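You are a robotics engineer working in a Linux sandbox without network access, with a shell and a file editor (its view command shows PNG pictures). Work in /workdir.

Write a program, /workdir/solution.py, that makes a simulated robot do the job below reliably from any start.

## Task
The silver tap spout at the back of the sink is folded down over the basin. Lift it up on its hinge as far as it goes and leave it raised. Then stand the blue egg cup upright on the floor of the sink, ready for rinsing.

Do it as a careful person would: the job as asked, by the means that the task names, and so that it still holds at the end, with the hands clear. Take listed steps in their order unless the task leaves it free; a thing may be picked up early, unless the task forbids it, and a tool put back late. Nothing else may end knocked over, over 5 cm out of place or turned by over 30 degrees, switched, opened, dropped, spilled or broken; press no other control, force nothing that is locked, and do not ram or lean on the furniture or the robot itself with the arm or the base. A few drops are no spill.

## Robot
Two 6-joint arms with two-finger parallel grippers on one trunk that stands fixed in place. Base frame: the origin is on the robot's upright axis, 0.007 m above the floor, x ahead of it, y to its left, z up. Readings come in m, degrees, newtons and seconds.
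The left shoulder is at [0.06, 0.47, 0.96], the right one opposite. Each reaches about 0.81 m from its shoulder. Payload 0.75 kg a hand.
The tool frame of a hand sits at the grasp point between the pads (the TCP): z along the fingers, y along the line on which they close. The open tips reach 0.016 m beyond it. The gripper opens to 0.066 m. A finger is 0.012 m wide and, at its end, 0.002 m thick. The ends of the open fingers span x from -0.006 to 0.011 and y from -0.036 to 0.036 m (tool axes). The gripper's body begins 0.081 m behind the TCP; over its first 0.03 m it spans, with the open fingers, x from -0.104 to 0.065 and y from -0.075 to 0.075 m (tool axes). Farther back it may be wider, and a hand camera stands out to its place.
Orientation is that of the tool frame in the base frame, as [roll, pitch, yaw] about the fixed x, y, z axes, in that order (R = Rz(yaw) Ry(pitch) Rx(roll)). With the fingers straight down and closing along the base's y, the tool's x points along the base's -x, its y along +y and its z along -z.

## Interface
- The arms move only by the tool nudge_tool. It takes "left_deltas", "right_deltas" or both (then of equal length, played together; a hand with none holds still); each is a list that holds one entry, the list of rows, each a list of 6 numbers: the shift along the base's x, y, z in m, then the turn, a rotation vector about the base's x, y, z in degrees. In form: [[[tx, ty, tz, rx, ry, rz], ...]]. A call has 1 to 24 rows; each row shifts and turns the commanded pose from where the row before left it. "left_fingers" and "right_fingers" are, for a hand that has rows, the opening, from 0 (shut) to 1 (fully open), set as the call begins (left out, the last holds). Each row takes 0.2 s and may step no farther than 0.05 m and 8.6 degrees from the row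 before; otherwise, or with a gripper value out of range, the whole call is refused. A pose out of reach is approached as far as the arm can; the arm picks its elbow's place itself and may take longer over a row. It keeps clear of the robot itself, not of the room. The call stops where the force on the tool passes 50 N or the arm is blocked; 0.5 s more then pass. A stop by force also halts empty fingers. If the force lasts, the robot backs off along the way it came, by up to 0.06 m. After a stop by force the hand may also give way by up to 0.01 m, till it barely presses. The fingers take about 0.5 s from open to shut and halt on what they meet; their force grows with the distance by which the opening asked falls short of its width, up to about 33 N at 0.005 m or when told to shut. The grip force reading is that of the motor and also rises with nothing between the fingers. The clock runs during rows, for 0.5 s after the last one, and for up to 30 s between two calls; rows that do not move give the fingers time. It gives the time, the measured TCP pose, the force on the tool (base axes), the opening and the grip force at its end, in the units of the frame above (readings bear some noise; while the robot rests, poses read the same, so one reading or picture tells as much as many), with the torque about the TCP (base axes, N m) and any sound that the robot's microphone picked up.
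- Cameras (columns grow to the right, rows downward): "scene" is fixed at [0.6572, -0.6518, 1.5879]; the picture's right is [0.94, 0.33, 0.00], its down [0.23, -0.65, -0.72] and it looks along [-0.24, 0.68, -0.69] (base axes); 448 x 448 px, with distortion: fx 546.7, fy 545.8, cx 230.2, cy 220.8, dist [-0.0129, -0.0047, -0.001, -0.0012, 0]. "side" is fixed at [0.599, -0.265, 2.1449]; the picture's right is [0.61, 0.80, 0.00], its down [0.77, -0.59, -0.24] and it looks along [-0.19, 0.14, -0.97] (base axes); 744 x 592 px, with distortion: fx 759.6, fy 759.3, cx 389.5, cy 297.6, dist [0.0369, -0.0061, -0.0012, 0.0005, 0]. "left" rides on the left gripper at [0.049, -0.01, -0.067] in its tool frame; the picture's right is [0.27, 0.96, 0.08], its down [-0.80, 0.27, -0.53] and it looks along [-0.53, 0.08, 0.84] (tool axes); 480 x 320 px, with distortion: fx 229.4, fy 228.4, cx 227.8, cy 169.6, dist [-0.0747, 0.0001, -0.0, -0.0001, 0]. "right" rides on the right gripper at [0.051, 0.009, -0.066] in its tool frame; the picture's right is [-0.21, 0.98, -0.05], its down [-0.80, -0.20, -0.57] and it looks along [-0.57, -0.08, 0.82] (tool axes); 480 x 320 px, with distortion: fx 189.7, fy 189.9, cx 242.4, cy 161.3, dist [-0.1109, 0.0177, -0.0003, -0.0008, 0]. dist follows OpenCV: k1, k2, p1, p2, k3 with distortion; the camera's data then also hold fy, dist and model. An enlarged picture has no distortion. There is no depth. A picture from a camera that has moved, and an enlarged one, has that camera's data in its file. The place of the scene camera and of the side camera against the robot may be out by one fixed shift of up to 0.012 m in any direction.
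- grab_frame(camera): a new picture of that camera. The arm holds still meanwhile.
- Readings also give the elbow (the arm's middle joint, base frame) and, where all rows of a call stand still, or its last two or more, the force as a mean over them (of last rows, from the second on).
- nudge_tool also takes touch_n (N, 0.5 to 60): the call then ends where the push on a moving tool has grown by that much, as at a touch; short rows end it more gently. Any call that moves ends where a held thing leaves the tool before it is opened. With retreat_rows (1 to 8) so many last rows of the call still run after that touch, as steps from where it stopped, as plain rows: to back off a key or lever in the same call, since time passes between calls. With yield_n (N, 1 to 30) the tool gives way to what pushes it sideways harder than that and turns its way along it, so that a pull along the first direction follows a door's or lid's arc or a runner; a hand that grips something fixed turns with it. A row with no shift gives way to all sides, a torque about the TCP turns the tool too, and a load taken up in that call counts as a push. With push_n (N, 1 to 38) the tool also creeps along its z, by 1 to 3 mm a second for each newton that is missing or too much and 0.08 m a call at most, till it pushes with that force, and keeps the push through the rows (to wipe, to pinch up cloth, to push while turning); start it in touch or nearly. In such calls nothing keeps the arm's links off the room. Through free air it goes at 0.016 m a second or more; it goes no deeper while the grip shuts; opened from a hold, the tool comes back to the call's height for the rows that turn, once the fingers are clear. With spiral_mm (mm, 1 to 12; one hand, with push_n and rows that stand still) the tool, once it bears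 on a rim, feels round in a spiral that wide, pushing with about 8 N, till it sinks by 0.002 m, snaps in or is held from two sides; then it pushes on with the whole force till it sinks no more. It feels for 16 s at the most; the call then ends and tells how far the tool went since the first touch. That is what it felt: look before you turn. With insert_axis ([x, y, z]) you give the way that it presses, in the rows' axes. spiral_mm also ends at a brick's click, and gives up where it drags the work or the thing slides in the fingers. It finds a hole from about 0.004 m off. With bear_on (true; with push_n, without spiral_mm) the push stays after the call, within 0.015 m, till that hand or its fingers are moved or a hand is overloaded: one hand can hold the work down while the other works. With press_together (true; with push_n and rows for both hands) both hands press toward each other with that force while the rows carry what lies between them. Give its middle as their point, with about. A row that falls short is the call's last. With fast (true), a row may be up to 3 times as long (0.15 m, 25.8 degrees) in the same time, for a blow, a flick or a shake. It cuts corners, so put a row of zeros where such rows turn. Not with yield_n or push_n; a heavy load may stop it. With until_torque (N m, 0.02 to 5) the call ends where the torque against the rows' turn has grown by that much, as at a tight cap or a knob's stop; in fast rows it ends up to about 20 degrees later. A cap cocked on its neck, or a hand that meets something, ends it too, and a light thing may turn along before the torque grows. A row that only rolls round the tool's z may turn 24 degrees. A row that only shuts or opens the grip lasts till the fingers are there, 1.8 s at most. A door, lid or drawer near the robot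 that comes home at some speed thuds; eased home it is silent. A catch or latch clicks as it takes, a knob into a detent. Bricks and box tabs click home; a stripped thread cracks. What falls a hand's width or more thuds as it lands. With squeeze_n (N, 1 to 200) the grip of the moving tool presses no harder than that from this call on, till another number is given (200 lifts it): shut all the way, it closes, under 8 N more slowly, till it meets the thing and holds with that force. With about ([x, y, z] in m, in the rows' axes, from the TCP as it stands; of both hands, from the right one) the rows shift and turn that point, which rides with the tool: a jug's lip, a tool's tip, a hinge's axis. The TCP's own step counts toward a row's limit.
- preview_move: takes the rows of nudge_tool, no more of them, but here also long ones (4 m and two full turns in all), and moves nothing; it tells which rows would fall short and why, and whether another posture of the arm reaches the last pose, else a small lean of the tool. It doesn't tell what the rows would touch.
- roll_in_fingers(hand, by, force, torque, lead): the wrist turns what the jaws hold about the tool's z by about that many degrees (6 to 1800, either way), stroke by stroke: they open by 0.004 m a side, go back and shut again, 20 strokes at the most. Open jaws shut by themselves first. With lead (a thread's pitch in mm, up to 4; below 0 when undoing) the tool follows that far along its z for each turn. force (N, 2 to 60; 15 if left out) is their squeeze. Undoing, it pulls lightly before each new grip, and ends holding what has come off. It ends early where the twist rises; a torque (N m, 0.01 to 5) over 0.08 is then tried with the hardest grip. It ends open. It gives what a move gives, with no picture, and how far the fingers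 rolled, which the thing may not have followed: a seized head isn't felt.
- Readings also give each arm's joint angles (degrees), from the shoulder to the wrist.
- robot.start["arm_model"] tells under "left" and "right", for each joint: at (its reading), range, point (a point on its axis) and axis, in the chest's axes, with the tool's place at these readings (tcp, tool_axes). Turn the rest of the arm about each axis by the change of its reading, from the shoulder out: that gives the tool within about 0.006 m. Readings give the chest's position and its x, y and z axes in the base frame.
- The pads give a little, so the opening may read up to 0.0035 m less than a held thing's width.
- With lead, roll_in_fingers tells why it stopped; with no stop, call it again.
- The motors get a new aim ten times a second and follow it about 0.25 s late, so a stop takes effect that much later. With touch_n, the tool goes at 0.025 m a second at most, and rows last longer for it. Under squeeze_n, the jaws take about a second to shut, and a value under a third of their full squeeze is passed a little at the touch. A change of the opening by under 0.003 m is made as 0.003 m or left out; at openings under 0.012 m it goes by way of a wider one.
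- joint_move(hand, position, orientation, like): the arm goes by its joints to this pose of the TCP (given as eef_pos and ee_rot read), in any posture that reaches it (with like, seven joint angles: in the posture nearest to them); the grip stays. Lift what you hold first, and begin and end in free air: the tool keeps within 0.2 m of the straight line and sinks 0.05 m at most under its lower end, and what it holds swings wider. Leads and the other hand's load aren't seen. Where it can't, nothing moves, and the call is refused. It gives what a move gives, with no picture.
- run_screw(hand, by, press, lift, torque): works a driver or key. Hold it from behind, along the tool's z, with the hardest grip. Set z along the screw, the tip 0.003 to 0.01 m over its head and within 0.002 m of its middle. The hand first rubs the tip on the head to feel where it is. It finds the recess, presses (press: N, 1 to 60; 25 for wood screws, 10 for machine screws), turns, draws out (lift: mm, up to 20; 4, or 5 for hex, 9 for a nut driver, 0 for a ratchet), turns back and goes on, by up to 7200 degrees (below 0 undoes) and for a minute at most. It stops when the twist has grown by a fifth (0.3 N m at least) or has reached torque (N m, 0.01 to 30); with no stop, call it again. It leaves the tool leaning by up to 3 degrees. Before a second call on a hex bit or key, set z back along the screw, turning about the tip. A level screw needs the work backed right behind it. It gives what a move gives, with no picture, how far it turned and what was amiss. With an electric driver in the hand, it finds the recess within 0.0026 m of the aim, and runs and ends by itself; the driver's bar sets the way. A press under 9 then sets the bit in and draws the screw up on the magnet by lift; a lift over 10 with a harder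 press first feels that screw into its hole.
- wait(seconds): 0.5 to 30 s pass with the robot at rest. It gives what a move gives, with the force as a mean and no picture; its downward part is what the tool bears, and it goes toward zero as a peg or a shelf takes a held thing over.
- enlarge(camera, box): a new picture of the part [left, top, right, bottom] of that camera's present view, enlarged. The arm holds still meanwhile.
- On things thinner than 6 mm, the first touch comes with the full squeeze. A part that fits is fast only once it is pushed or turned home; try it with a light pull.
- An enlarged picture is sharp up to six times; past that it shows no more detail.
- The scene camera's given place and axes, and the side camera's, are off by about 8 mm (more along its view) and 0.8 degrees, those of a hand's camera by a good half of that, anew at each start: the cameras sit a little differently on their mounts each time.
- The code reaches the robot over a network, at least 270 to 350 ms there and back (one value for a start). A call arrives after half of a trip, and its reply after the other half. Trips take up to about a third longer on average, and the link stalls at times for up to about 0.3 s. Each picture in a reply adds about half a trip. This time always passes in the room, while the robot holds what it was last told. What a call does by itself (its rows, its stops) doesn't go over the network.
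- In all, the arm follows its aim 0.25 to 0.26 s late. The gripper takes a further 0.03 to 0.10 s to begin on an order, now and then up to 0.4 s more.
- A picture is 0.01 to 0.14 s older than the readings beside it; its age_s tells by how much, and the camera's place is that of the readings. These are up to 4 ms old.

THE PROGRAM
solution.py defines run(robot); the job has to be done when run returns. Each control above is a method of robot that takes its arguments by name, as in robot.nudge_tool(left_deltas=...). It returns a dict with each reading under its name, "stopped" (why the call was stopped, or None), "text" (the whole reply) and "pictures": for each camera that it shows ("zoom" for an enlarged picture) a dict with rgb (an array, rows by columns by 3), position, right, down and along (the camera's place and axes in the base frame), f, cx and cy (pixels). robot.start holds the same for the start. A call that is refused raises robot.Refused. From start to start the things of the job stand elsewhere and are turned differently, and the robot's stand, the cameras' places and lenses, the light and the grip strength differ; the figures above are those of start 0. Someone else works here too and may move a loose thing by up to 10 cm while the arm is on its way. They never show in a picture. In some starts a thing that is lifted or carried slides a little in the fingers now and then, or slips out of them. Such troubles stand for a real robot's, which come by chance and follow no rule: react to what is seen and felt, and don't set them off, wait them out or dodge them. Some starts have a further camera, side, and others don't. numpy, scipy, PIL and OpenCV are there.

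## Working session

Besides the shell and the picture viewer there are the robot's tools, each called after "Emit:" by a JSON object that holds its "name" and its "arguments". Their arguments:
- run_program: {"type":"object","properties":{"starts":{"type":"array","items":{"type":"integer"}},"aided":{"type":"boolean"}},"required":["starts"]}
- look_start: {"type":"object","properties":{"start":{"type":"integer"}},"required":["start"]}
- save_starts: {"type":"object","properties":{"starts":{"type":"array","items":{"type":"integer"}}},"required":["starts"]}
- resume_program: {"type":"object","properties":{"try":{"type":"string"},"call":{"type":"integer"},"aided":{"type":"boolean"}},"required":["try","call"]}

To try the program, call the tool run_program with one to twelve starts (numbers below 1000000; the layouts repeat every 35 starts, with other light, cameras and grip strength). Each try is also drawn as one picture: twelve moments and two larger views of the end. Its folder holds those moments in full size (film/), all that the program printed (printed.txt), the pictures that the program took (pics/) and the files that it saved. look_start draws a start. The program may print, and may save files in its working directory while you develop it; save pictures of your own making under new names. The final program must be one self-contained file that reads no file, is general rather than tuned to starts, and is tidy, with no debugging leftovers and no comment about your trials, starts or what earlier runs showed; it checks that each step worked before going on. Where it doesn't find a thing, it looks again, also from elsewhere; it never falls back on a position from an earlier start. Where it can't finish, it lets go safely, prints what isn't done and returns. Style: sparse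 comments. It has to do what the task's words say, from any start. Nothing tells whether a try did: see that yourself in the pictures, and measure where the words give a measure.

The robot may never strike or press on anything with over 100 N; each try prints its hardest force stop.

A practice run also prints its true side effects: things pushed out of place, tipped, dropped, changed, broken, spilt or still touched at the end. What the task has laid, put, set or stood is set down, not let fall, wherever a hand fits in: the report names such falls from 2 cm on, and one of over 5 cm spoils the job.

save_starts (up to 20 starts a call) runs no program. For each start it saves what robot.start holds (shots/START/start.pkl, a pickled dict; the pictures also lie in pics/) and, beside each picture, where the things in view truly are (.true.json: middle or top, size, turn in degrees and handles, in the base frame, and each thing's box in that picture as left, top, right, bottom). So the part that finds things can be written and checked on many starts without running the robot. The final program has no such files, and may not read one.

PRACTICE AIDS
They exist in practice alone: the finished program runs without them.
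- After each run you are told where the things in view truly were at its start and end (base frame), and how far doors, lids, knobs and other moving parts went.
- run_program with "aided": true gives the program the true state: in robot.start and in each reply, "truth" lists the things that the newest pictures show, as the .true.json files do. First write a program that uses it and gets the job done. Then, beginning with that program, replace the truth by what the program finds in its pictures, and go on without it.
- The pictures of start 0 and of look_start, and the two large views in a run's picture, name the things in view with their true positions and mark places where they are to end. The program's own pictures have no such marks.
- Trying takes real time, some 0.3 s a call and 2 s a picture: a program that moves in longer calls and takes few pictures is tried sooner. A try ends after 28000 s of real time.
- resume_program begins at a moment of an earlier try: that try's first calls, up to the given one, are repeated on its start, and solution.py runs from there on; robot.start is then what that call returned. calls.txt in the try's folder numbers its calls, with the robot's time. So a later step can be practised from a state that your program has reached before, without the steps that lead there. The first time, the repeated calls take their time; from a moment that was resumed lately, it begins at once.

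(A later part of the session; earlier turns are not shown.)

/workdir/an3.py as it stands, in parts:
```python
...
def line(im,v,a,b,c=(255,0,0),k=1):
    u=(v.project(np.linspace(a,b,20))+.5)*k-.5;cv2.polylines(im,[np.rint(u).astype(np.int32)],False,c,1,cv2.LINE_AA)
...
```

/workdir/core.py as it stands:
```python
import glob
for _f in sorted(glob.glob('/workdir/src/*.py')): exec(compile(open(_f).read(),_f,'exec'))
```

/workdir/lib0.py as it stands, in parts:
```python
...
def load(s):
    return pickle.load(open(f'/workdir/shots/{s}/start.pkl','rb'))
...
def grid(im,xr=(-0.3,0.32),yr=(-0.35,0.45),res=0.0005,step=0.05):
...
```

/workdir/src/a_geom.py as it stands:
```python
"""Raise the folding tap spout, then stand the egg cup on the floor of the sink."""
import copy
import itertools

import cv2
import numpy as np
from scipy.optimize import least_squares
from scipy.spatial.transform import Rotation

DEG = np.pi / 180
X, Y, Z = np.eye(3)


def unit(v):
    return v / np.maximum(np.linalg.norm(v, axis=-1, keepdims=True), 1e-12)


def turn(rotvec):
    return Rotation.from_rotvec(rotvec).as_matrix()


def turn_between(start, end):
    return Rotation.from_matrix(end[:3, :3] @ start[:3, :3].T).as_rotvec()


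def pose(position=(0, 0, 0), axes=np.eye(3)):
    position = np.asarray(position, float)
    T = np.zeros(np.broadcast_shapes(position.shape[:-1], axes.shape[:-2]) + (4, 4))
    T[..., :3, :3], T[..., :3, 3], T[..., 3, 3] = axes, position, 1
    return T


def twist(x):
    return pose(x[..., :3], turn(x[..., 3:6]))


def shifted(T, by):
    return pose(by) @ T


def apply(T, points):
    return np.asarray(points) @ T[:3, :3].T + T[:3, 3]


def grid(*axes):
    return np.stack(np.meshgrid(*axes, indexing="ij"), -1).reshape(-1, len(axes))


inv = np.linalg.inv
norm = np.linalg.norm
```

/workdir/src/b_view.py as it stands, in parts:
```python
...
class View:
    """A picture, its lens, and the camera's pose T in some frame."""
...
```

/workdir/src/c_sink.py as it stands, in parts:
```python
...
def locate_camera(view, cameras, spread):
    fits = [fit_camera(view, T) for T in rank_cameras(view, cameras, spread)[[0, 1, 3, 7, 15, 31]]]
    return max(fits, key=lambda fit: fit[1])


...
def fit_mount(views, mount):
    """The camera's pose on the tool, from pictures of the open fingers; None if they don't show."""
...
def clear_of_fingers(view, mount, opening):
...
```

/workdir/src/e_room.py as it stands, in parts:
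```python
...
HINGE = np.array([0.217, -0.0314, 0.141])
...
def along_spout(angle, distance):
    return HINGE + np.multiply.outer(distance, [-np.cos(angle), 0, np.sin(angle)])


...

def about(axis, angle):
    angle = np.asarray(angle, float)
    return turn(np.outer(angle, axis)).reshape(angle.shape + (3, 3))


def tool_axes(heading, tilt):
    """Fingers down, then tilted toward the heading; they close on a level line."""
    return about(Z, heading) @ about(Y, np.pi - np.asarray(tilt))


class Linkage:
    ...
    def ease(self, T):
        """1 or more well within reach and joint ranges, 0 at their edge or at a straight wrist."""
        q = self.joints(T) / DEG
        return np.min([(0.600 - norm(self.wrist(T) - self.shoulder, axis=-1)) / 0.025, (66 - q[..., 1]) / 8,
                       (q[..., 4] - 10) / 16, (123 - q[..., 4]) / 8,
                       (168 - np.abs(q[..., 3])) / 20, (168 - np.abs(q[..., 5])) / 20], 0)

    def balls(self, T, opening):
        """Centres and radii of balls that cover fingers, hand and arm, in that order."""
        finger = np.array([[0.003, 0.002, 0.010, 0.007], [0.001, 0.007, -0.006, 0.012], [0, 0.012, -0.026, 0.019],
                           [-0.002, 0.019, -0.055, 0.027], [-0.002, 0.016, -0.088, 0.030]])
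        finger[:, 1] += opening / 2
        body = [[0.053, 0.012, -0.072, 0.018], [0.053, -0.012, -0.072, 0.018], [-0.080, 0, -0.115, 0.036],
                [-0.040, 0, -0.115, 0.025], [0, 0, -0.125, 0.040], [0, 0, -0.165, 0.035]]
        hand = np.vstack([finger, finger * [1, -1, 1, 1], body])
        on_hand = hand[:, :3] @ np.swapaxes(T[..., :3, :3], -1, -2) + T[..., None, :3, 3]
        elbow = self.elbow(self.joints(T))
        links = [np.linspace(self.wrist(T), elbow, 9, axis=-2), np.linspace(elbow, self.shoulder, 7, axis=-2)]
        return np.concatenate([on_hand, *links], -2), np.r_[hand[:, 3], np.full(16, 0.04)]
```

```bash
cd /workdir && tail -36 runs/005_start0/printed.txt | cut -c1-220 | sed 's/q \[[^]]*\] dq/dq/' ; tail -36 runs/005_start12/printed.txt | cut -c1-220 | sed 's/.*lag/lag/'
```

```text
r dq [  1.4  26.1 -45.7  -1.1  20.2  25.2] lag [ 0.14  0.63 -1.35  0.    0.48  0.03] [-12.2, -11.3, -6.3] 
r dq [-11.9 -19.6  43.4   2.3 -17.5  -5.4] lag [-0.15 -1.01 -0.15  0.18 -0.17 -0.24] [15.5, 11.1, 2.8] 
r dq [  2.3  -6.3   5.4  -3.4 -28.2 -13. ] lag [ 0.41 -1.16 -0.22 -0.7  -0.28  0.28] [14.6, 9.8, 3.2] 
r dq [0.4 0.4 0.4 0.4 0.4 0.4] lag [ 0.45 -0.69 -0.13 -0.41  0.07  0.67] [12.1, 6.8, 2.6] 
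r dq [0.4 0.4 0.4 0.4 0.4 0.4] lag [ 0.45 -0.27 -0.39 -0.46  0.55  0.66] [10.5, 6.1, 2.9] 
r dq [0.4 0.4 0.4 0.4 0.4 0.4] lag [ 0.44  0.04 -0.19 -0.38  0.28  0.65] [6.3, 3.8, 1.7] 
r dq [0.4 0.4 0.4 0.4 0.4 0.4] lag [ 0.47  0.47 -0.25 -0.42  0.36  0.73] [4.8, 2.2, 4.5] 
r dq [0.4 0.4 0.4 0.4 0.4 0.4] lag [ 0.59  0.86 -0.27 -0.6   0.35  0.87] [1.8, 0.9, 5.3] 
r dq [0.4 0.4 0.4 0.4 0.4 0.4] lag [ 0.3   0.88 -0.39 -0.19  0.58  0.57] [0.9, 0.3, 5.4] 
r dq [0.4 0.4 0.4 0.4 0.4 0.4] lag [ 0.38  1.05 -0.47 -0.36  0.56  0.72] [1.6, 0.4, 5.5] 
r dq [0.4 0.4 0.4 0.4 0.4 0.4] lag [ 0.33  0.97 -0.21 -0.38  0.26  0.56] [0.9, 1.2, 5.0] 
r dq [-0.4 -0.4 -0.4 -0.4 -0.4 -0.4] lag [-0.07  0.53 -0.64 -0.15 -0.15  0.02] [-5.9, -3.7, -1.0] 
r dq [-0.4 -0.4 -0.4 -0.4 -0.4 -0.4] lag [-0.15  0.1  -0.98 -0.28 -0.22 -0.1 ] [-6.7, -3.7, -3.7] 
r dq [-0.4 -0.4 -0.4 -0.4 -0.4 -0.4] lag [ 0.04 -0.28 -1.22 -0.7  -0.14  0.21] [-4.6, -3.6, -6.5] 
r dq [-0.4 -0.4 -0.4 -0.4 -0.4 -0.4] lag [-0.21 -0.73 -0.98 -0.18 -0.22 -0.23] [-3.2, -2.0, -6.9] 
r dq [-0.4 -0.4 -0.4 -0.4 -0.4 -0.4] lag [-0.11 -1.14 -1.   -0.38 -0.14 -0.04] [-1.9, -0.2, -7.5] 
r dq [-0.4 -0.4 -0.4 -0.4 -0.4 -0.4] lag [-0.12 -1.3  -1.03 -0.43 -0.28 -0.05] [-0.3, 0.3, -8.1] 
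r dq [-0.4 -0.4 -0.4 -0.4 -0.4 -0.4] lag [-0.2  -1.1  -1.1  -0.27  0.04 -0.23] [2.1, 4.0, -4.7] 
r dq [-0.4 -0.4 -0.4 -0.4 -0.4 -0.4] lag [ 0.1  -1.3  -1.03 -0.62 -0.13  0.65] [0.2, 1.0, -7.6] 
r dq [-0.4 -0.4 -0.4 -0.4 -0.4 -0.4] lag [-0.02 -1.3  -1.15 -0.74  0.16  0.46] [0.0, 1.3, -7.5] 
r dq [-0.4 -0.4 -0.4 -0.4 -0.4 -0.4] lag [ 0.22 -1.4  -0.79 -1.13 -0.09  0.84] [2.8, 2.6, -6.5] 
r dq [-0.4 -0.4 -0.4 -0.4 -0.4 -0.4] lag [-0.01 -1.35 -0.89 -0.72 -0.07  0.57] [0.1, 2.0, -7.8] 
r dq [-0.4 -0.4 -0.4 -0.4 -0.4 -0.4] lag [ 0.2  -1.25 -1.02 -0.97 -0.12  0.9 ] [1.7, 1.3, -6.4] 
r dq [-0.4 -0.4 -0.4 -0.4 -0.4 -0.4] lag [ 0.07 -1.34 -0.96 -0.75 -0.27  0.72] [0.5, 0.5, -7.6] 
r dq [-0.4 -0.4 -0.4 -0.4 -0.4 -0.4] lag [ 0.26 -1.21 -1.15 -1.24  0.01  1.03] [0.0, 0.7, -7.4] 
r dq [0.4 0.4 0.4 0.4 0.4 0.4] lag [ 0.44 -0.9  -0.63 -0.63  0.56  1.02] [6.9, 3.2, -1.3] 
r dq [0.4 0.4 0.4 0.4 0.4 0.4] lag [ 0.65 -0.44 -0.23 -0.89  0.3   1.33] [9.9, 4.0, 5.1] 
r dq [0.4 0.4 0.4 0.4 0.4 0.4] lag [ 0.47 -0.01 -0.28 -0.53  0.5   1.08] [7.3, 3.6, 3.8] 
r dq [0.4 0.4 0.4 0.4 0.4 0.4] lag [ 0.41  0.4  -0.27 -0.4   0.38  1.07] [4.0, 2.0, 4.9] 
r dq [0.4 0.4 0.4 0.4 0.4 0.4] lag [ 0.27  0.67 -0.07  0.1   0.27  0.22] [1.3, -1.0, 5.4] 
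r dq [0.4 0.4 0.4 0.4 0.4 0.4] lag [ 0.29  0.69 -0.29 -0.14  0.51  0.27] [0.2, 0.2, 3.8] 
r dq [0.4 0.4 0.4 0.4 0.4 0.4] lag [ 0.41  0.76 -0.19 -0.39  0.39  0.49] [1.2, -0.3, 3.8] 
r dq [0.4 0.4 0.4 0.4 0.4 0.4] lag [ 0.28  0.87 -0.35 -0.03  0.55  0.3 ] [2.2, -0.3, 5.9] 
r dq [ 0. -0. -0. -0.  0.  0.] lag [ 0.25  0.83 -0.32 -0.02  0.45  0.27] [2.9, 0.0, 5.9] 
r dq [ 0. -0. -0. -0.  0.  0.] lag [ 0.25  0.82 -0.33 -0.02  0.47  0.27] [2.7, 0.0, 5.6] 
r dq [ 0. -0. -0. -0.  0.  0.] lag [ 0.25  0.82 -0.33 -0.02  0.47  0.27] [2.1, 0.3, 5.8] 
lag [ 0.46  0.36 -1.01 -0.86  0.07  0.69] [-8.9, -13.9, -2.8] 
lag [-0.06 -0.44 -0.78 -0.07  0.75  0.23] [-3.2, -2.0, -4.0] 
lag [ 0.32 -1.38 -0.17 -0.91 -0.17  0.07] [13.8, 14.3, 3.9] 
lag [ 0.65 -1.02  0.11 -1.    0.12  0.79] [9.9, 8.5, 1.5] 
lag [ 0.53 -0.52 -0.13 -0.94  0.42  1.08] [9.0, 8.1, 1.9] 
lag [ 0.36 -0.12 -0.15 -0.74  0.37  0.8 ] [6.6, 5.8, 2.9] 
lag [ 0.26  0.24 -0.23 -0.76  0.48  0.85] [4.1, 3.3, 4.3] 
lag [ 0.26  0.7  -0.33 -0.76  0.62  0.9 ] [0.7, 0.7, 5.0] 
lag [ 0.28  0.56 -0.03 -0.51  0.36  0.44] [1.4, 0.7, 5.2] 
lag [ 0.16  0.71 -0.23 -0.6   0.63  0.36] [0.5, 0.0, 4.9] 
lag [ 0.35  0.8  -0.34 -0.79  0.69  0.62] [0.3, -1.5, 4.2] 
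lag [ 0.15  0.22 -0.72 -1.04  0.17  0.43] [-2.3, -2.2, 2.0] 
lag [ 0.07 -0.21 -0.51 -0.9  -0.26  0.27] [-7.2, -7.0, -4.4] 
lag [ 0.17 -0.64 -0.55 -0.98 -0.27  0.64] [-2.1, -1.5, -3.9] 
lag [ 0.06 -1.   -0.51 -1.03 -0.53  0.41] [-3.7, -2.2, -5.1] 
lag [ 0.19 -1.44 -0.74 -1.08  0.09  0.4 ] [5.8, 8.8, -1.8] 
lag [ 0.09 -1.71 -0.43 -0.71 -0.24  0.31] [0.6, 1.5, -8.0] 
lag [ 0.14 -1.57 -0.66 -1.05 -0.32  0.85] [1.6, 2.5, -4.8] 
lag [ 0.07 -1.63 -0.55 -1.15 -0.52  0.71] [1.9, 2.6, -5.6] 
lag [-0.01 -1.63 -0.53 -1.1  -0.41  0.58] [1.3, 2.6, -5.9] 
lag [ 0.12 -1.68 -0.54 -1.19 -0.27  0.69] [0.8, 2.2, -5.7] 
lag [ 0.3  -1.86 -0.3  -1.37 -0.35  0.89] [2.3, 2.3, -6.3] 
lag [ 0.06 -1.83 -0.23 -1.12 -0.46  0.51] [1.5, 1.8, -6.9] 
lag [ 0.29 -1.7  -0.24 -1.37 -0.15  0.77] [7.8, 7.2, -0.7] 
lag [ 0.13 -1.68 -0.38 -1.35 -0.19  0.7 ] [5.9, 6.0, -3.5] 
lag [ 0.32 -1.25 -0.07 -0.83  0.23  0.85] [14.0, 10.4, 5.1] 
lag [ 0.36 -0.84 -0.03 -0.81  0.14  0.91] [10.6, 8.0, 3.9] 
lag [ 0.47 -0.51 -0.23 -0.91  0.3   0.97] [5.6, 4.7, 1.3] 
lag [ 0.38 -0.11  0.04 -0.67  0.02  0.74] [1.6, 0.3, 1.3] 
lag [ 0.25  0.33  0.08 -0.63  0.01  0.7 ] [2.2, 1.7, 4.0] 
lag [ 0.39  0.7  -0.4  -0.89  0.25  0.88] [2.0, 2.0, 3.5] 
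lag [ 0.35  0.55 -0.24 -0.71  0.05  0.89] [-3.6, -5.8, 0.0] 
lag [ 0.33  0.77 -0.28 -0.74  0.48  0.74] [1.1, 0.9, 5.0] 
lag [ 0.35  0.44 -0.19 -1.04  0.08  0.77] [-5.9, -8.1, -2.7] 
lag [ 0.35  0.44 -0.19 -1.04  0.08  0.77] [-6.0, -7.8, -2.3] 
lag [ 0.35  0.44 -0.19 -1.04  0.08  0.77] [-6.3, -7.3, -2.0] 
```

```bash
cd /workdir && python3 -c "
import lib0,pickle
d=lib0.load(0)
print([k for k in d])
print(d['text'][:3000])
import json
print(json.dumps(d['arm_model']['right'])[:1800])
print({c:[k for k in p] for c,p in d['pictures'].items()})
print([s for s in range(40) if 'side' not in lib0.load(s)['pictures']])
"
```

```text
['stopped', 'text', 'clock', 'left_eef_pos', 'left_ee_rot', 'left_ft_force', 'left_torque', 'left_grip_width', 'left_grasp_force', 'left_joint angles', 'left_elbow', 'right_eef_pos', 'right_ee_rot', 'right_ft_force', 'right_torque', 'right_grip_width', 'right_grasp_force', 'right_joint angles', 'right_elbow', 'chest position', 'chest axes', 'pictures', 'arm_model']
clock: 0.0
left_eef_pos: [0.29, 0.0122, 1.0747]
left_ee_rot: [179.2, -0.3, 179.9]
left_ft_force: [2.0, -4.6, 2.5]
left_torque: [0.15, 0.06, 0.01]
left_grip_width: 0.0661
left_grasp_force: 0.1
left_joint angles: [63.3, 42.6, 0.0, 20.9, 0.0, 117.4, 63.2]
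left_elbow: [0.1709, 0.2489, 1.1411]
right_eef_pos: [0.3474, -0.3393, 1.1051]
right_ee_rot: [-179.8, -0.6, 180.0]
right_ft_force: [-0.8, -0.3, -0.4]
right_torque: [-0.03, 0.04, -0.02]
right_grip_width: 0.0661
right_grasp_force: 0.1
right_joint angles: [24.4, -7.3, 0.0, 89.7, 0.0, 98.3, 24.4]
right_elbow: [0.0791, -0.461, 1.265]
chest position: [-0.0, -0.0, 0.9601]
chest axes: [[1.0, -0.0004, 0.0], [0.0004, 1.0, 0.0], [0.0, 0.0, 1.0]]
{"at": [24.44, -7.33, 0.0, 89.74, 0.05, 98.26, 24.37], "range": [[-175.0, 175.0], [-104.0, 70.0], [0.0, 0.0], [2.0, 178.0], [-175.0, 175.0], [-105.0, 126.0], [-175.0, 175.0]], "point": [[0.06, -0.47, -0.048], [0.06, -0.47, 0.0], [0.06, -0.47, 0.0], [0.0789, -0.4614, 0.3051], [0.2594, -0.3794, 0.3316], [0.3497, -0.3383, 0.3448], [0.3485, -0.3388, 0.24]], "axis": [[0.0, 0.0, 1.0], [-0.4138, 0.9104, 0.0], [0.0, 0.0, 0.0], [-0.4138, 0.9104, 0.0], [0.9024, 0.4101, 0.132], [-0.4139, 0.9103, 0.0008], [-0.0111, -0.0041, -0.9999]], "slides": [false, false, false, false, false, false, false], "tcp": [0.3475, -0.3392, 0.145], "tool_axes": [[-0.9999, -0.0006, 0.0103], [-0.0006, 1.0, -0.0041], [-0.0103, -0.0041, -0.9999]]}
{'scene': ['position', 'right', 'down', 'along', 'f', 'cx', 'cy', 'fy', 'dist', 'model', 'age_s', 'rgb'], 'right': ['position', 'right', 'down', 'along', 'f', 'cx', 'cy', 'fy', 'dist', 'model', 'age_s', 'rgb'], 'left': ['position', 'right', 'down', 'along', 'f', 'cx', 'cy', 'fy', 'dist', 'model', 'age_s', 'rgb'], 'side': ['position', 'right', 'down', 'along', 'f', 'cx', 'cy', 'fy', 'dist', 'model', 'age_s', 'rgb']}
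[]
```

```bash
cd /workdir && cat > an6.py <<'EOF'
from core import *
import lib0,time
poses=np.load('poses.npy')
def places():
    g=grid(np.arange(.35,.76,.015),np.arange(-.6,.31,.015),[.755],np.arange(-15,16,2.5)*DEG)
    return pose(g[:,:3],about(Z,g[:,3]))
P=inv(places())
for s in range(40):
    S=pose(poses[s,:3],turn(Z*poses[s,3]));o=f'{s:2d}'
    for cam in('scene','side'):
        t=time.time()
        v=View(lib0.load(s)['pictures'][cam])
        T,n,I=locate_camera(v,P@v.T,5)
        E=v.T@inv(T)
        o+=f' | {n:3d} {((E-S)[:3,3]*1e3).round(0)} {(turn_between(S,E)/DEG).round(1)} {time.time()-t:.1f}s'
    print(o)
EOF
python3 an6.py
```

```text
 0 | 198 [ 6.  2. -3.] [-0.2  0.1 -0. ] 0.5s | 230 [ 8. -1. -1.] [-0.1 -0.  -0.5] 0.5s
 1 | 188 [35.  1. 18.] [-0.5 -0.9  0.7] 0.5s | 228 [15. 10. -3.] [ 0.5 -0.7 -0.3] 0.5s
 2 | 183 [ 11. -23.   8.] [-0.7 -0.2  0.4] 0.4s | 283 [ 2. -9.  0.] [-0.4 -0.   0.3] 0.5s
 3 | 218 [-2.  5. -1.] [-0.2  0.2 -0. ] 0.5s | 196 [  5. -12.  -4.] [-0.4 -0.3 -0. ] 0.5s
 4 | 219 [-1. 16. 14.] [ 0.6 -0.4  0.4] 0.4s | 188 [9. 2. 3.] [ 0.  -0.1  0.7] 0.5s
 5 | 121 [-4. -5.  5.] [-0.5  0.3  0.4] 0.4s | 257 [-4.  0.  3.] [ 0.1  0.  -0.2] 0.5s
 6 | 173 [-12.  -8. -16.] [-0.1 -0.  -0.2] 0.5s | 226 [  5. -21.  -2.] [-0.5 -0.4 -0.1] 0.5s
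 7 | 144 [  3. -18.  16.] [-0.6  0.1 -0.2] 0.4s | 237 [-8.  6. -2.] [0.1 0.2 0.1] 0.5s
 8 | 174 [-1. -4. 10.] [ 0.1 -0.  -0.1] 0.5s | 215 [-1.  6.  2.] [-0.1  0.2 -0.3] 0.5s
 9 | 173 [2. 3. 2.] [ 0.1 -0.3  0.2] 0.4s | 206 [ 1.  3. -0.] [0.1 0.  0.3] 0.5s
10 | 197 [-4. 14. 14.] [ 0.3  0.8 -0.1] 0.5s | 252 [7. 1. 2.] [-0.2 -0.1 -0.1] 0.5s
11 | 184 [-16.   0.   5.] [-0.1  0.5 -0.3] 0.5s | 229 [ 5.  5. -6.] [ 0. -0.  0.] 0.5s
12 | 131 [ 5. -3.  8.] [ 0.4 -1.4 -0.4] 0.4s | 174 [11.  2. -4.] [ 0.  -0.4 -0. ] 0.5s
13 | 132 [ 3. 20.  2.] [ 1.1 -0.8 -0.4] 0.4s | 237 [-4.  6. -7.] [0.  0.  0.4] 0.5s
14 | 196 [-11.   0.  -2.] [-0.4  0.8  0.9] 0.5s | 211 [10.  1. -3.] [ 0.3 -0.5  0.1] 0.5s
15 | 217 [31.  4. -9.] [-0.2 -1.5 -0.4] 0.5s | 197 [-2. -1.  8.] [ 0.1  0.1 -0. ] 0.5s
16 | 192 [ 9. 12. -0.] [ 0.7 -0.2 -0.2] 0.4s | 189 [15. 13. -5.] [ 0.6 -0.9 -0.2] 0.5s
17 | 218 [-24.   7.  -1.] [0.5 0.7 0.5] 0.4s | 190 [-4. -1. -3.] [ 0.  -0.1 -0.3] 0.5s
18 | 174 [ 9. -4.  2.] [-0.2 -0.   0. ] 0.4s | 220 [-10.  11.  -8.] [ 0.2  0.3 -0.1] 0.5s
19 | 214 [-1.  7. -1.] [-0.5  0.1  0.1] 0.4s | 274 [ 6. -3.  9.] [ 0.   0.  -0.1] 0.5s
20 | 198 [ 7. 21. -4.] [ 0.5 -0.4  0.2] 0.5s | 202 [-2.  5.  3.] [0.4 0.2 0.2] 0.5s
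21 | 194 [ 2.  1. -1.] [-0.2  0.3 -0.1] 0.5s | 224 [ 6. -1.  6.] [ 0.1 -0.1  0.1] 0.5s
22 | 213 [-4. -5. -5.] [-1.2  0.3  0.1] 0.5s | 176 [-2. -5.  5.] [0.1 0.  0.1] 0.5s
23 | 251 [17.  7. -0.] [ 0.3 -0.5  0.1] 0.4s | 180 [ 1. -4.  2.] [-0.  -0.3  0.1] 0.5s
24 | 127 [-2. -7.  4.] [-0.1  0.1 -0.3] 0.4s | 228 [ 18. -13.   1.] [-0.6 -0.6 -0.3] 0.5s
25 | 183 [  1. -17.   3.] [-0.3 -0.1  0.4] 0.4s | 221 [  2.  -5. -11.] [-0.1  0.1 -0.2] 0.5s
26 | 168 [ -6.  -8. -14.] [ 1.5  3.2 -0.3] 0.4s | 204 [10.  8.  2.] [ 0.5 -0.6 -0.2] 0.5s
27 | 129 [ 4. -8. -2.] [ 0.1 -0.8 -0.1] 0.4s | 241 [-3. -9. -4.] [-0.3  0.1 -0.3] 0.5s
28 | 203 [ -4. -10.   3.] [-0.2 -0.  -0.2] 0.5s | 225 [-12.  -7. -13.] [-0.3  0.5 -0.1] 0.5s
29 | 107 [23. 21.  3.] [ 0.9 -0.2  1.1] 0.4s | 245 [ 3. -2.  6.] [-0.1 -0.  -0.4] 0.5s
30 | 138 [ 14. -14.   8.] [-0.3 -0.1  0.6] 0.4s | 274 [ 4. -9. 14.] [-0.5 -0.2  0.4] 0.5s
31 | 191 [  2. -10.  -1.] [-0.5 -0.4 -0.1] 0.5s | 264 [-5.  1.  1.] [ 0.1 -0.1  0.4] 0.5s
32 | 192 [-11.  -4.  -0.] [-0.4  0.1 -0.1] 0.5s | 247 [-4. -5. -3.] [-0.1  0.2 -0.1] 0.5s
33 | 189 [-11.   3.   9.] [0.1 0.7 0.3] 0.4s | 184 [6. 3. 2.] [ 0.6 -0.4  0.3] 0.5s
34 | 141 [  6. -16.  19.] [-0.7  0.1  0. ] 0.4s | 249 [ 3. -8. -1.] [-0.3  0.  -0.1] 0.5s
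35 | 145 [  7. -11.  24.] [-0.8 -0.5  0. ] 0.4s | 262 [-7.  8.  2.] [0.1 0.3 0.1] 0.5s
36 | 269 [ 3.  4. 12.] [ 0.4 -0.2  0.3] 0.4s | 218 [-19.  -3. -11.] [-0.   0.5 -0. ] 0.5s
37 | 185 [-12. -16.  -9.] [ 0.6  0.4 -0. ] 0.4s | 283 [ -0. -22.   6.] [-0.8  0.1  0.1] 0.5s
38 | 216 [-9.  8. -6.] [0.1 0.6 0. ] 0.4s | 215 [-15. -20.   3.] [-0.5  0.5 -0.2] 0.5s
39 | 206 [-5. 13. -5.] [-0.1 -1.1  1. ] 0.4s | 251 [1. 9. 2.] [ 0.5  0.2 -0.3] 0.5s
```

```bash
cd /workdir
python3 - <<'EOF'
import re
s=open('src/e_room.py').read()
head,tail=s.split('''

# ---------------------------------------------------------------- the arms
''')
open('src/e_room.py','w').write(head)
EOF
cat > src/f_arm.py <<'EOF'


# ---------------------------------------------------------------- the arms

UPPER_ARM, UPPER_BEND, FOREARM, HAND_LENGTH, FULL_OPENING = 0.30585, 0.19595, 0.30, 0.1998, 0.066
TOOL_ON_WRIST = turn(Y * np.pi / 2)
JOINT_LAG = np.array([[-0.1, -1.4, -0.8, -0.2, -0.2, -0.2], [0.25, 0.4, -0.1, 0.2, 0.3, 0.2]]) * DEG


def tool_axes(heading, tilt):
    """Fingers down, then tilted toward the heading; they close on a level line."""
    return about(Z, heading) @ about(Y, np.pi - np.asarray(tilt))


class Linkage:
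    def __init__(self, shoulder):
        self.shoulder = shoulder

    def elbow(self, q):
        return self.shoulder + about(Z, q[..., 0]) @ about(Y, q[..., 1] + UPPER_BEND) @ Z * UPPER_ARM

    def forearm(self, q):
        return about(Z, q[..., 0]) @ about(Y, q[..., 1] + q[..., 2] - np.pi / 2)

    def tool(self, q):
        forearm = self.forearm(q)
        axes = forearm @ about(X, q[..., 3]) @ about(Y, q[..., 4]) @ about(X, q[..., 5]) @ TOOL_ON_WRIST
        return pose(self.elbow(q) + FOREARM * forearm @ X + HAND_LENGTH * axes @ Z, axes)

    def wrist(self, T):
        return T[..., :3, 3] - HAND_LENGTH * T[..., :3, 2]

    def joints(self, T):
        x, y, z = np.moveaxis(self.wrist(T) - self.shoulder, -1, 0)
        span = np.clip(np.sqrt(x * x + y * y + z * z), 0.05, UPPER_ARM + FOREARM - 1e-6)
        rise = np.arccos((UPPER_ARM ** 2 + span ** 2 - FOREARM ** 2) / (2 * UPPER_ARM * span))
        fold = np.arccos((span ** 2 - UPPER_ARM ** 2 - FOREARM ** 2) / (2 * UPPER_ARM * FOREARM))
        q = np.stack([np.arctan2(y, x), np.arctan2(np.hypot(x, y), z) - rise - UPPER_BEND, fold + UPPER_BEND], -1)
        W = np.swapaxes(self.forearm(q), -1, -2) @ T[..., :3, :3] @ TOOL_ON_WRIST.T
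        return np.concatenate([q, np.stack([np.arctan2(W[..., 1, 0], -W[..., 2, 0]),
                                            np.arccos(np.clip(W[..., 0, 0], -1, 1)),
                                            np.arctan2(W[..., 0, 1], W[..., 0, 2])], -1)], -1)

    def ease(self, T):
        """1 or more well within reach and joint ranges, 0 at their edge or at a straight wrist."""
        q, reach = self.joints(T) / DEG, self.wrist(T) - self.shoulder
        return np.min([(0.600 - norm(reach, axis=-1)) / 0.025, (norm(reach[..., :2], axis=-1) - 0.07) / 0.04,
                       (66 - q[..., 1]) / 8, (165 - q[..., 2]) / 8, (q[..., 4] - 10) / 16, (124 - q[..., 4]) / 6,
                       (168 - np.abs(q[..., 3])) / 20, (168 - np.abs(q[..., 5])) / 20], 0)

    def balls(self, T, opening):
        """Centres and radii of balls that cover fingers, hand and arm, in that order."""
        finger = np.array([[0.003, 0.002, 0.010, 0.007], [0.001, 0.007, -0.006, 0.012], [0, 0.012, -0.026, 0.019],
                           [-0.002, 0.019, -0.055, 0.027], [-0.002, 0.016, -0.088, 0.030]])
        finger[:, 1] += opening / 2
        body = [[0.053, 0.012, -0.072, 0.018], [0.053, -0.012, -0.072, 0.018], [-0.080, 0, -0.115, 0.036],
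                [-0.040, 0, -0.115, 0.025], [0, 0, -0.125, 0.040], [0, 0, -0.165, 0.035]]
        hand = np.vstack([finger, finger * [1, -1, 1, 1], body])
        on_hand = hand[:, :3] @ np.swapaxes(T[..., :3, :3], -1, -2) + T[..., None, :3, 3]
        elbow = self.elbow(self.joints(T))
        links = [np.linspace(self.wrist(T), elbow, 9, axis=-2), np.linspace(elbow, self.shoulder, 7, axis=-2)]
        return np.concatenate([on_hand, *links], -2), np.r_[hand[:, 3], np.full(16, 0.04)]


class Arm(Linkage):
    """One arm, with all poses in the sink's frame. now is the measured pose, aim the commanded one."""

    def __init__(self, robot, side, from_base):
        self.robot, self.side, self.reply = robot, side, robot.start
        self.from_base, self.sag = from_base, np.eye(4)
        chest = pose(self.reply["chest position"], np.transpose(self.reply["chest axes"]))
        super().__init__(apply(from_base @ chest, self.reply["arm_model"][side]["point"][1]))
        self.aim, self.lag = self.now, JOINT_LAG.copy()
        self.mount = inv(self.now) @ from_base @ View(self.reply["pictures"][side]).T

    def read(self, name):
        return self.reply[f"{self.side}_{name}"]

    @property
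    def now(self):
        axes = Rotation.from_euler("xyz", self.read("ee_rot"), degrees=True).as_matrix()
        return self.from_base @ pose(self.read("eef_pos"), axes) @ self.sag

    @property
    def opening(self):
        return self.read("grip_width")

    def correct(self, seen):
        """Takes the tool's pose as its camera saw it for the true one."""
        shift, sag = (seen - self.now)[:3, 3], pose(axes=self.now[:3, :3].T @ seen[:3, :3])
        self.from_base, self.shoulder = shifted(self.from_base, shift), self.shoulder + shift
        self.aim, self.sag = shifted(self.aim, shift) @ sag, self.sag @ sag

    def look(self):
        view = View(self.robot.grab_frame(camera=self.side)["pictures"][self.side]).at(self.now @ self.mount)
        view.clear = clear_of_fingers(view, self.mount, self.opening)
        return view

    def command(self, aims, rest=0, **options):
        """Runs through the commanded poses; False if the robot ended that early."""
        steps = []
        for a, b in zip([self.aim, *aims], aims):
            row = np.r_[(b - a)[:3, 3], turn_between(a, b) / DEG]
            count = int(max(norm(row[:3]) / 0.045, norm(row[3:]) / 8)) + 1
            steps += [(row / count).tolist()] * count
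        steps += [[0.0] * 6] * rest
        for first in range(0, len(steps), 24):
            rows = steps[first:first + 24]
            self.reply = self.robot.nudge_tool(**{f"{self.side}_deltas": [rows]}, **options)
            if self.reply["stopped"] or any(key.startswith(f"{self.side} hand") for key in self.reply):
                self.aim, self.lag = self.now, JOINT_LAG.copy()
                return False
        self.aim = [self.aim, *aims][-1]
        return True

    def follow(self, path, rest=1):
        """Moves through free air. Each joint is led by the lag that it last showed in that direction."""
        before = self.joints(self.now)
        lead, way, aims = self.joints(self.aim) - before, np.full(6, -1), []
        for q in self.joints(np.array(path)):
            moves = np.abs(q - before) > 0.1 * DEG
            way = np.where(moves, q > before, way)
            lead, before = np.where(moves, self.lag[way, range(6)], lead), np.where(moves, q, before)
            aims.append(self.tool(q + lead))
        done = self.command(aims, rest)
        if done:
            moved = np.flatnonzero(way >= 0)
            self.lag[way[moved], moved] = (self.joints(self.aim) - self.joints(self.now))[moved]
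        return done

    def settle(self, goal, within):
        for _ in range(5):
            off = norm((goal - self.now)[:3, 3])
            if off < within or off > 0.04:
                break
            self.follow([goal])
        return norm((goal - self.now)[:3, 3]) < 2 * within

    def straight(self, goal, step=0.01):
        return self.follow(between(self.now, goal, int(norm((goal - self.now)[:3, 3]) / step) + 1))

    def grip(self, opening, squeeze=200):
        share = float(np.clip(opening / FULL_OPENING, 0, 1))
        self.command([], 1, squeeze_n=squeeze, **{f"{self.side}_fingers": share})
        for _ in range(4):
            before = self.opening
            self.command([], 1)
            if abs(self.opening - before) < 0.0005:
                break
EOF
python3 - <<'EOF'
s=open('/workdir/src/a_geom.py').read()
s=s.replace("from scipy.optimize import least_squares\n","")
s=s.replace('''def turn_between(''','''def about(axis, angle):
    cross = np.cross(np.eye(3), axis)
    angle = np.asarray(angle, float)[..., None, None]
    return np.eye(3) + np.sin(angle) * cross + (1 - np.cos(angle)) * (cross @ cross)


def turn_between(''')
s=s.replace('''def apply(''','''def between(start, end, count):
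    share = np.arange(1, count + 1)[:, None] / count
    return pose(start[:3, 3] + share * (end - start)[:3, 3], turn(share * turn_between(start, end)) @ start[:3, :3])


def apply(''')
s=s.replace('''

inv = np.linalg.inv
norm = np.linalg.norm
''','').replace("X, Y, Z = np.eye(3)\n","X, Y, Z = np.eye(3)\ninv, norm = np.linalg.inv, np.linalg.norm\n")
open('/workdir/src/a_geom.py','w').write(s)
EOF
cat > devlog.py <<'EOF'


# ---- development only
import pickle, traceback
np.set_printoptions(precision=4, suppress=True, linewidth=200)
LOG = []
def note(*a):
    LOG.append(('note', a, None))
    with open('notes.txt', 'a') as f: print(f'[{sum(1 for l in LOG if l[0] not in ("note","start"))}]', *a, file=f)
class Spy:
    def __init__(self, robot):
        self._r = robot; self.start = robot.start; self.Refused = robot.Refused; LOG.append(('start', None, robot.start))
    def __getattr__(self, name):
        f = getattr(self._r, name)
        def call(**kw):
            r = f(**kw); LOG.append((name, kw, r))
            odd = {k: v for k, v in r.items() if not k.startswith(('left_', 'right_', 'chest', 'truth', 'text', 'pict', 'clock')) and v is not None}
            if odd: note('ODD', name, odd)
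            return r
        return call
_run = run
def run(robot):
    try: _run(Spy(robot))
    except Exception: print(traceback.format_exc()[-700:])
    finally: pickle.dump(LOG, open('log.pkl', 'wb'))
EOF
cat > exp1.py <<'EOF'


def things(robot):
    T = {}
    for cam in ('scene', 'side'):
        for t in robot.grab_frame(camera=cam)['truth']: T[t['name']] = t
    return T
def joint_path(arm, goal):
    a, b = arm.joints(arm.now), arm.joints(goal)
    return arm.tool(np.linspace(a, b, int(max(np.abs(a - b).max() / (5 * DEG), norm((goal - arm.now)[:3, 3]) / .025)) + 2)[1:])
def run(robot):
    T = {t['name']: t for t in robot.start['truth']}
    S = pose(T['sink']['top'], turn(Z * (T['sink']['yaw'] + 90) * DEG))
    r, l = Arm(robot, 'right', inv(S)), Arm(robot, 'left', inv(S))
    def st(tag, a=r): note(tag, a.now[:3, 3], 'lead', ((a.aim - a.now)[:3, 3] * 1e3).round(1), (turn_between(a.now, a.aim) / DEG).round(1), 'F', a.read('ft_force'), 'w', a.opening, a.read('grasp_force'))
    l.follow(joint_path(l, inv(S) @ pose([.3, .45, 1.12], tool_axes(0, 0))))
    g = pose([-.15, -.05, .3], tool_axes(20 * DEG, 0)); r.follow(joint_path(r, g)); st('look')
    v = r.look()
    r.mount = fit_mount([v], r.mount); v = v.at(r.now @ r.mount)
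    a = np.arange(-8, 8.1, 1) * DEG
    C, n, I = locate_camera(v, r.now @ twist(grid([0], [0], [0], a, a, a[::2])) @ r.mount, 4)
    seen = C @ inv(r.mount); note('corr', n, (seen - r.now)[:3, 3] * 1e3, turn_between(r.now, seen) / DEG, np.sqrt(np.diag(inv(I))))
    r.correct(seen)
    R = tool_axes(0, 65 * DEG); rad = .135
    at = lambda ang, back=-.004: pose(along_spout(ang, rad) - back * R[:, 2], R)
    r.follow(joint_path(r, shifted(at(0, .03), .07 * Z))); r.settle(shifted(at(0, .03), .07 * Z), .004); st('pre'); r.look()
    r.straight(at(0)); st('in'); r.settle(at(0), .0015); st('settled'); r.look()
    r.grip(0); st('shut'); r.look()
    ang = lambda: np.arctan2(*((r.now[:3, 3] - .004 * R[:, 2] - HINGE)[[2, 0]] * [1, -1]))
    for k in range(30):
        a0 = ang(); tangent = np.array([np.sin(a0), 0, np.cos(a0)])
        lead = (r.aim - r.now)[:3, 3] @ tangent
        if lead > .06: break
        r.command(between(r.aim, shifted(r.aim, along_spout(a0 + 4 * DEG, rad) - along_spout(a0, rad)), 2))
        st(f'arc {ang()/DEG:.1f} r {norm((r.now[:3,3]-.004*R[:,2]-HINGE)[[0,2]]):.4f} true {things(robot).get("tap spout",{}).get("now")}')
    r.look()
    r.command(between(r.aim, r.tool(r.joints(r.now) + JOINT_LAG.mean(0)), 3)); st('relax')
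    r.grip(.066); st('open'); r.look()
    r.straight(shifted(r.now, -.07 * R[:, 2])); st('out'); r.look()
    T = things(robot); note(T['tap spout'])
    c = apply(inv(S), T['egg cup']['centre']); h = T['egg cup']['size'][2]; note(T['egg cup'])
    head = np.arctan2(*(c - r.shoulder)[[1, 0]])
    G = pose(c + .28 * h * Z, tool_axes(head, 48 * DEG))
    r.follow(joint_path(r, shifted(G @ pose(-.11 * Z), .05 * Z))); r.look()
    for back in (.08, .045, -.003):
        r.straight(G @ pose(-back * Z)); r.settle(G @ pose(-back * Z), .002); st(f'cup {back}'); r.look()
        note(things(robot).get('egg cup'))
    r.grip(0, 12); st('shut'); r.look(); robot.enlarge(camera='right', box=[140, 60, 340, 260])
    z = r.now[2, 3] - COUNTER_Z
    r.straight(shifted(r.now, .025 * Z)); st('lifted'); r.look()
    P = pose([-.01, .07, z], tool_axes(head + 10 * DEG, 48 * DEG))
    r.follow(joint_path(r, shifted(P, .145 * Z))); st('over'); r.look()
    r.straight(shifted(P, .02 * Z), .015); r.settle(shifted(P, .02 * Z), .004); st('low'); r.look()
    for k in range(10):
        r.command([shifted(r.aim, -.0035 * Z)]); st(f'down z0={z:.4f} {things(robot).get("egg cup",{}).get("foot_top_z")} {S[2,3]}')
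    r.command([r.tool(r.joints(r.now) + JOINT_LAG.mean(0))]); st('relax')
    r.grip(.066); st('open'); r.look()
    r.straight(r.now @ pose(-.06 * Z)); r.look()
    r.straight(shifted(r.now, .12 * Z), .02); r.look()
    r.follow(joint_path(r, g)); r.look()
EOF
cat src/*.py exp1.py devlog.py > solution.py; python3 -c "
from core import *
print(abs(about(Y,[.3,1])-turn(np.outer([.3,1],Y))).max())"
```

```text
1.1102230246251565e-16
```

Emit:
{"name": "run_program", "arguments": {"starts": [0], "aided": true}}

```text
start 0: the program ran to its end; ended at 186 s after 185 calls; force stops 8, the hardest at 50 N; side effects: none; picture: runs/006_start0/film.png
truly, at the start (base frame, m): tap spout middle [0.656, -0.254, 0.887], turned to 52.0 degrees (shut 0.0, open 52.0); egg cup middle [0.359, 0.012, 0.894], turned 178.0 degrees; sink top [0.533, -0.224, 0.747], turned -89.0 degrees; right igniter button middle [0.443, 0.168, 0.859], slid to -0.0 (shut 0.0, open 0.003); right hob knob middle [0.425, 0.204, 0.86], turned to 0.0 degrees (shut 0.0, open 150.0); sink plug middle [0.544, -0.229, 0.755], turned -114.0 degrees; pan support middle [0.575, 0.292, 0.885], turned -89.0 degrees; plug chain middle [0.615, -0.275, 0.77]; hand shower middle [0.695, -0.089, 0.914], turned -90.0 degrees; left hob knob middle [0.423, 0.379, 0.86], turned to 0.0 degrees (shut 0.0, open 150.0)
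truly, at the end (base frame, m): tap spout middle [0.691, -0.254, 0.961], turned to 0.0 degrees (shut 0.0, open 52.0); egg cup middle [0.519, -0.144, 0.778], turned -172.0 degrees; sink top [0.533, -0.224, 0.747], turned -89.0 degrees; left hob knob middle [0.423, 0.379, 0.86], turned to 0.0 degrees (shut 0.0, open 150.0); left igniter button middle [0.441, 0.414, 0.859], slid to -0.0 (shut 0.0, open 0.003); sink plug middle [0.544, -0.229, 0.755], turned -114.0 degrees; wire clip middle [0.524, 0.355, 0.856], turned -89.0 degrees; plug chain middle [0.615, -0.275, 0.77]; right hob knob middle [0.425, 0.204, 0.86], turned to 0.0 degrees (shut 0.0, open 150.0); hand shower middle [0.695, -0.089, 0.914], turned -90.0 degrees; pan support middle [0.575, 0.292, 0.885], turned -89.0 degrees; cutlery drawer middle [0.479, -0.236, 0.665], slid to 0.0 (shut 0.0, open 0.31); tap knob middle [0.748, -0.325, 0.889], turned to -0.0 degrees (shut 0.0, open 90.0); right igniter button middle [0.443, 0.168, 0.859], slid to -0.0 (shut 0.0, open 0.003); shower valve knob middle [0.742, -0.147, 0.886], turned to 0.0 degrees (shut 0.0, open 90.0); draining board middle [0.57, 0.688, 0.868], turned -96.0 degrees
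truly, parts that move: tap spout turns from 0 (shut) to 52 (open) degrees: 52 at the start, -0 to 52 on the way, 0 at the end; right igniter button slides from 0 (shut) to 3 (open) mm: -0 at the start, -0 to -0 on the way, -0 at the end; right hob knob turns from 0 (shut) to 150 (open) degrees: 0 at the start, 0 to 0 on the way, 0 at the end; left hob knob turns from 0 (shut) to 150 (open) degrees: 0 at the start, 0 to 0 on the way, 0 at the end; left igniter button slides from 0 (shut) to 3 (open) mm: -0 at the start, -0 to -0 on the way, -0 at the end; cutlery drawer slides from 0 (shut) to 310 (open) mm: 0 at the start, 0 to 0 on the way, 0 at the end; tap knob turns from 0 (shut) to 90 (open) degrees: -0 at the start, -0 to -0 on the way, -0 at the end; shower valve knob turns from 0 (shut) to 90 (open) degrees: 0 at the start, 0 to 0 on the way, 0 at the end
```

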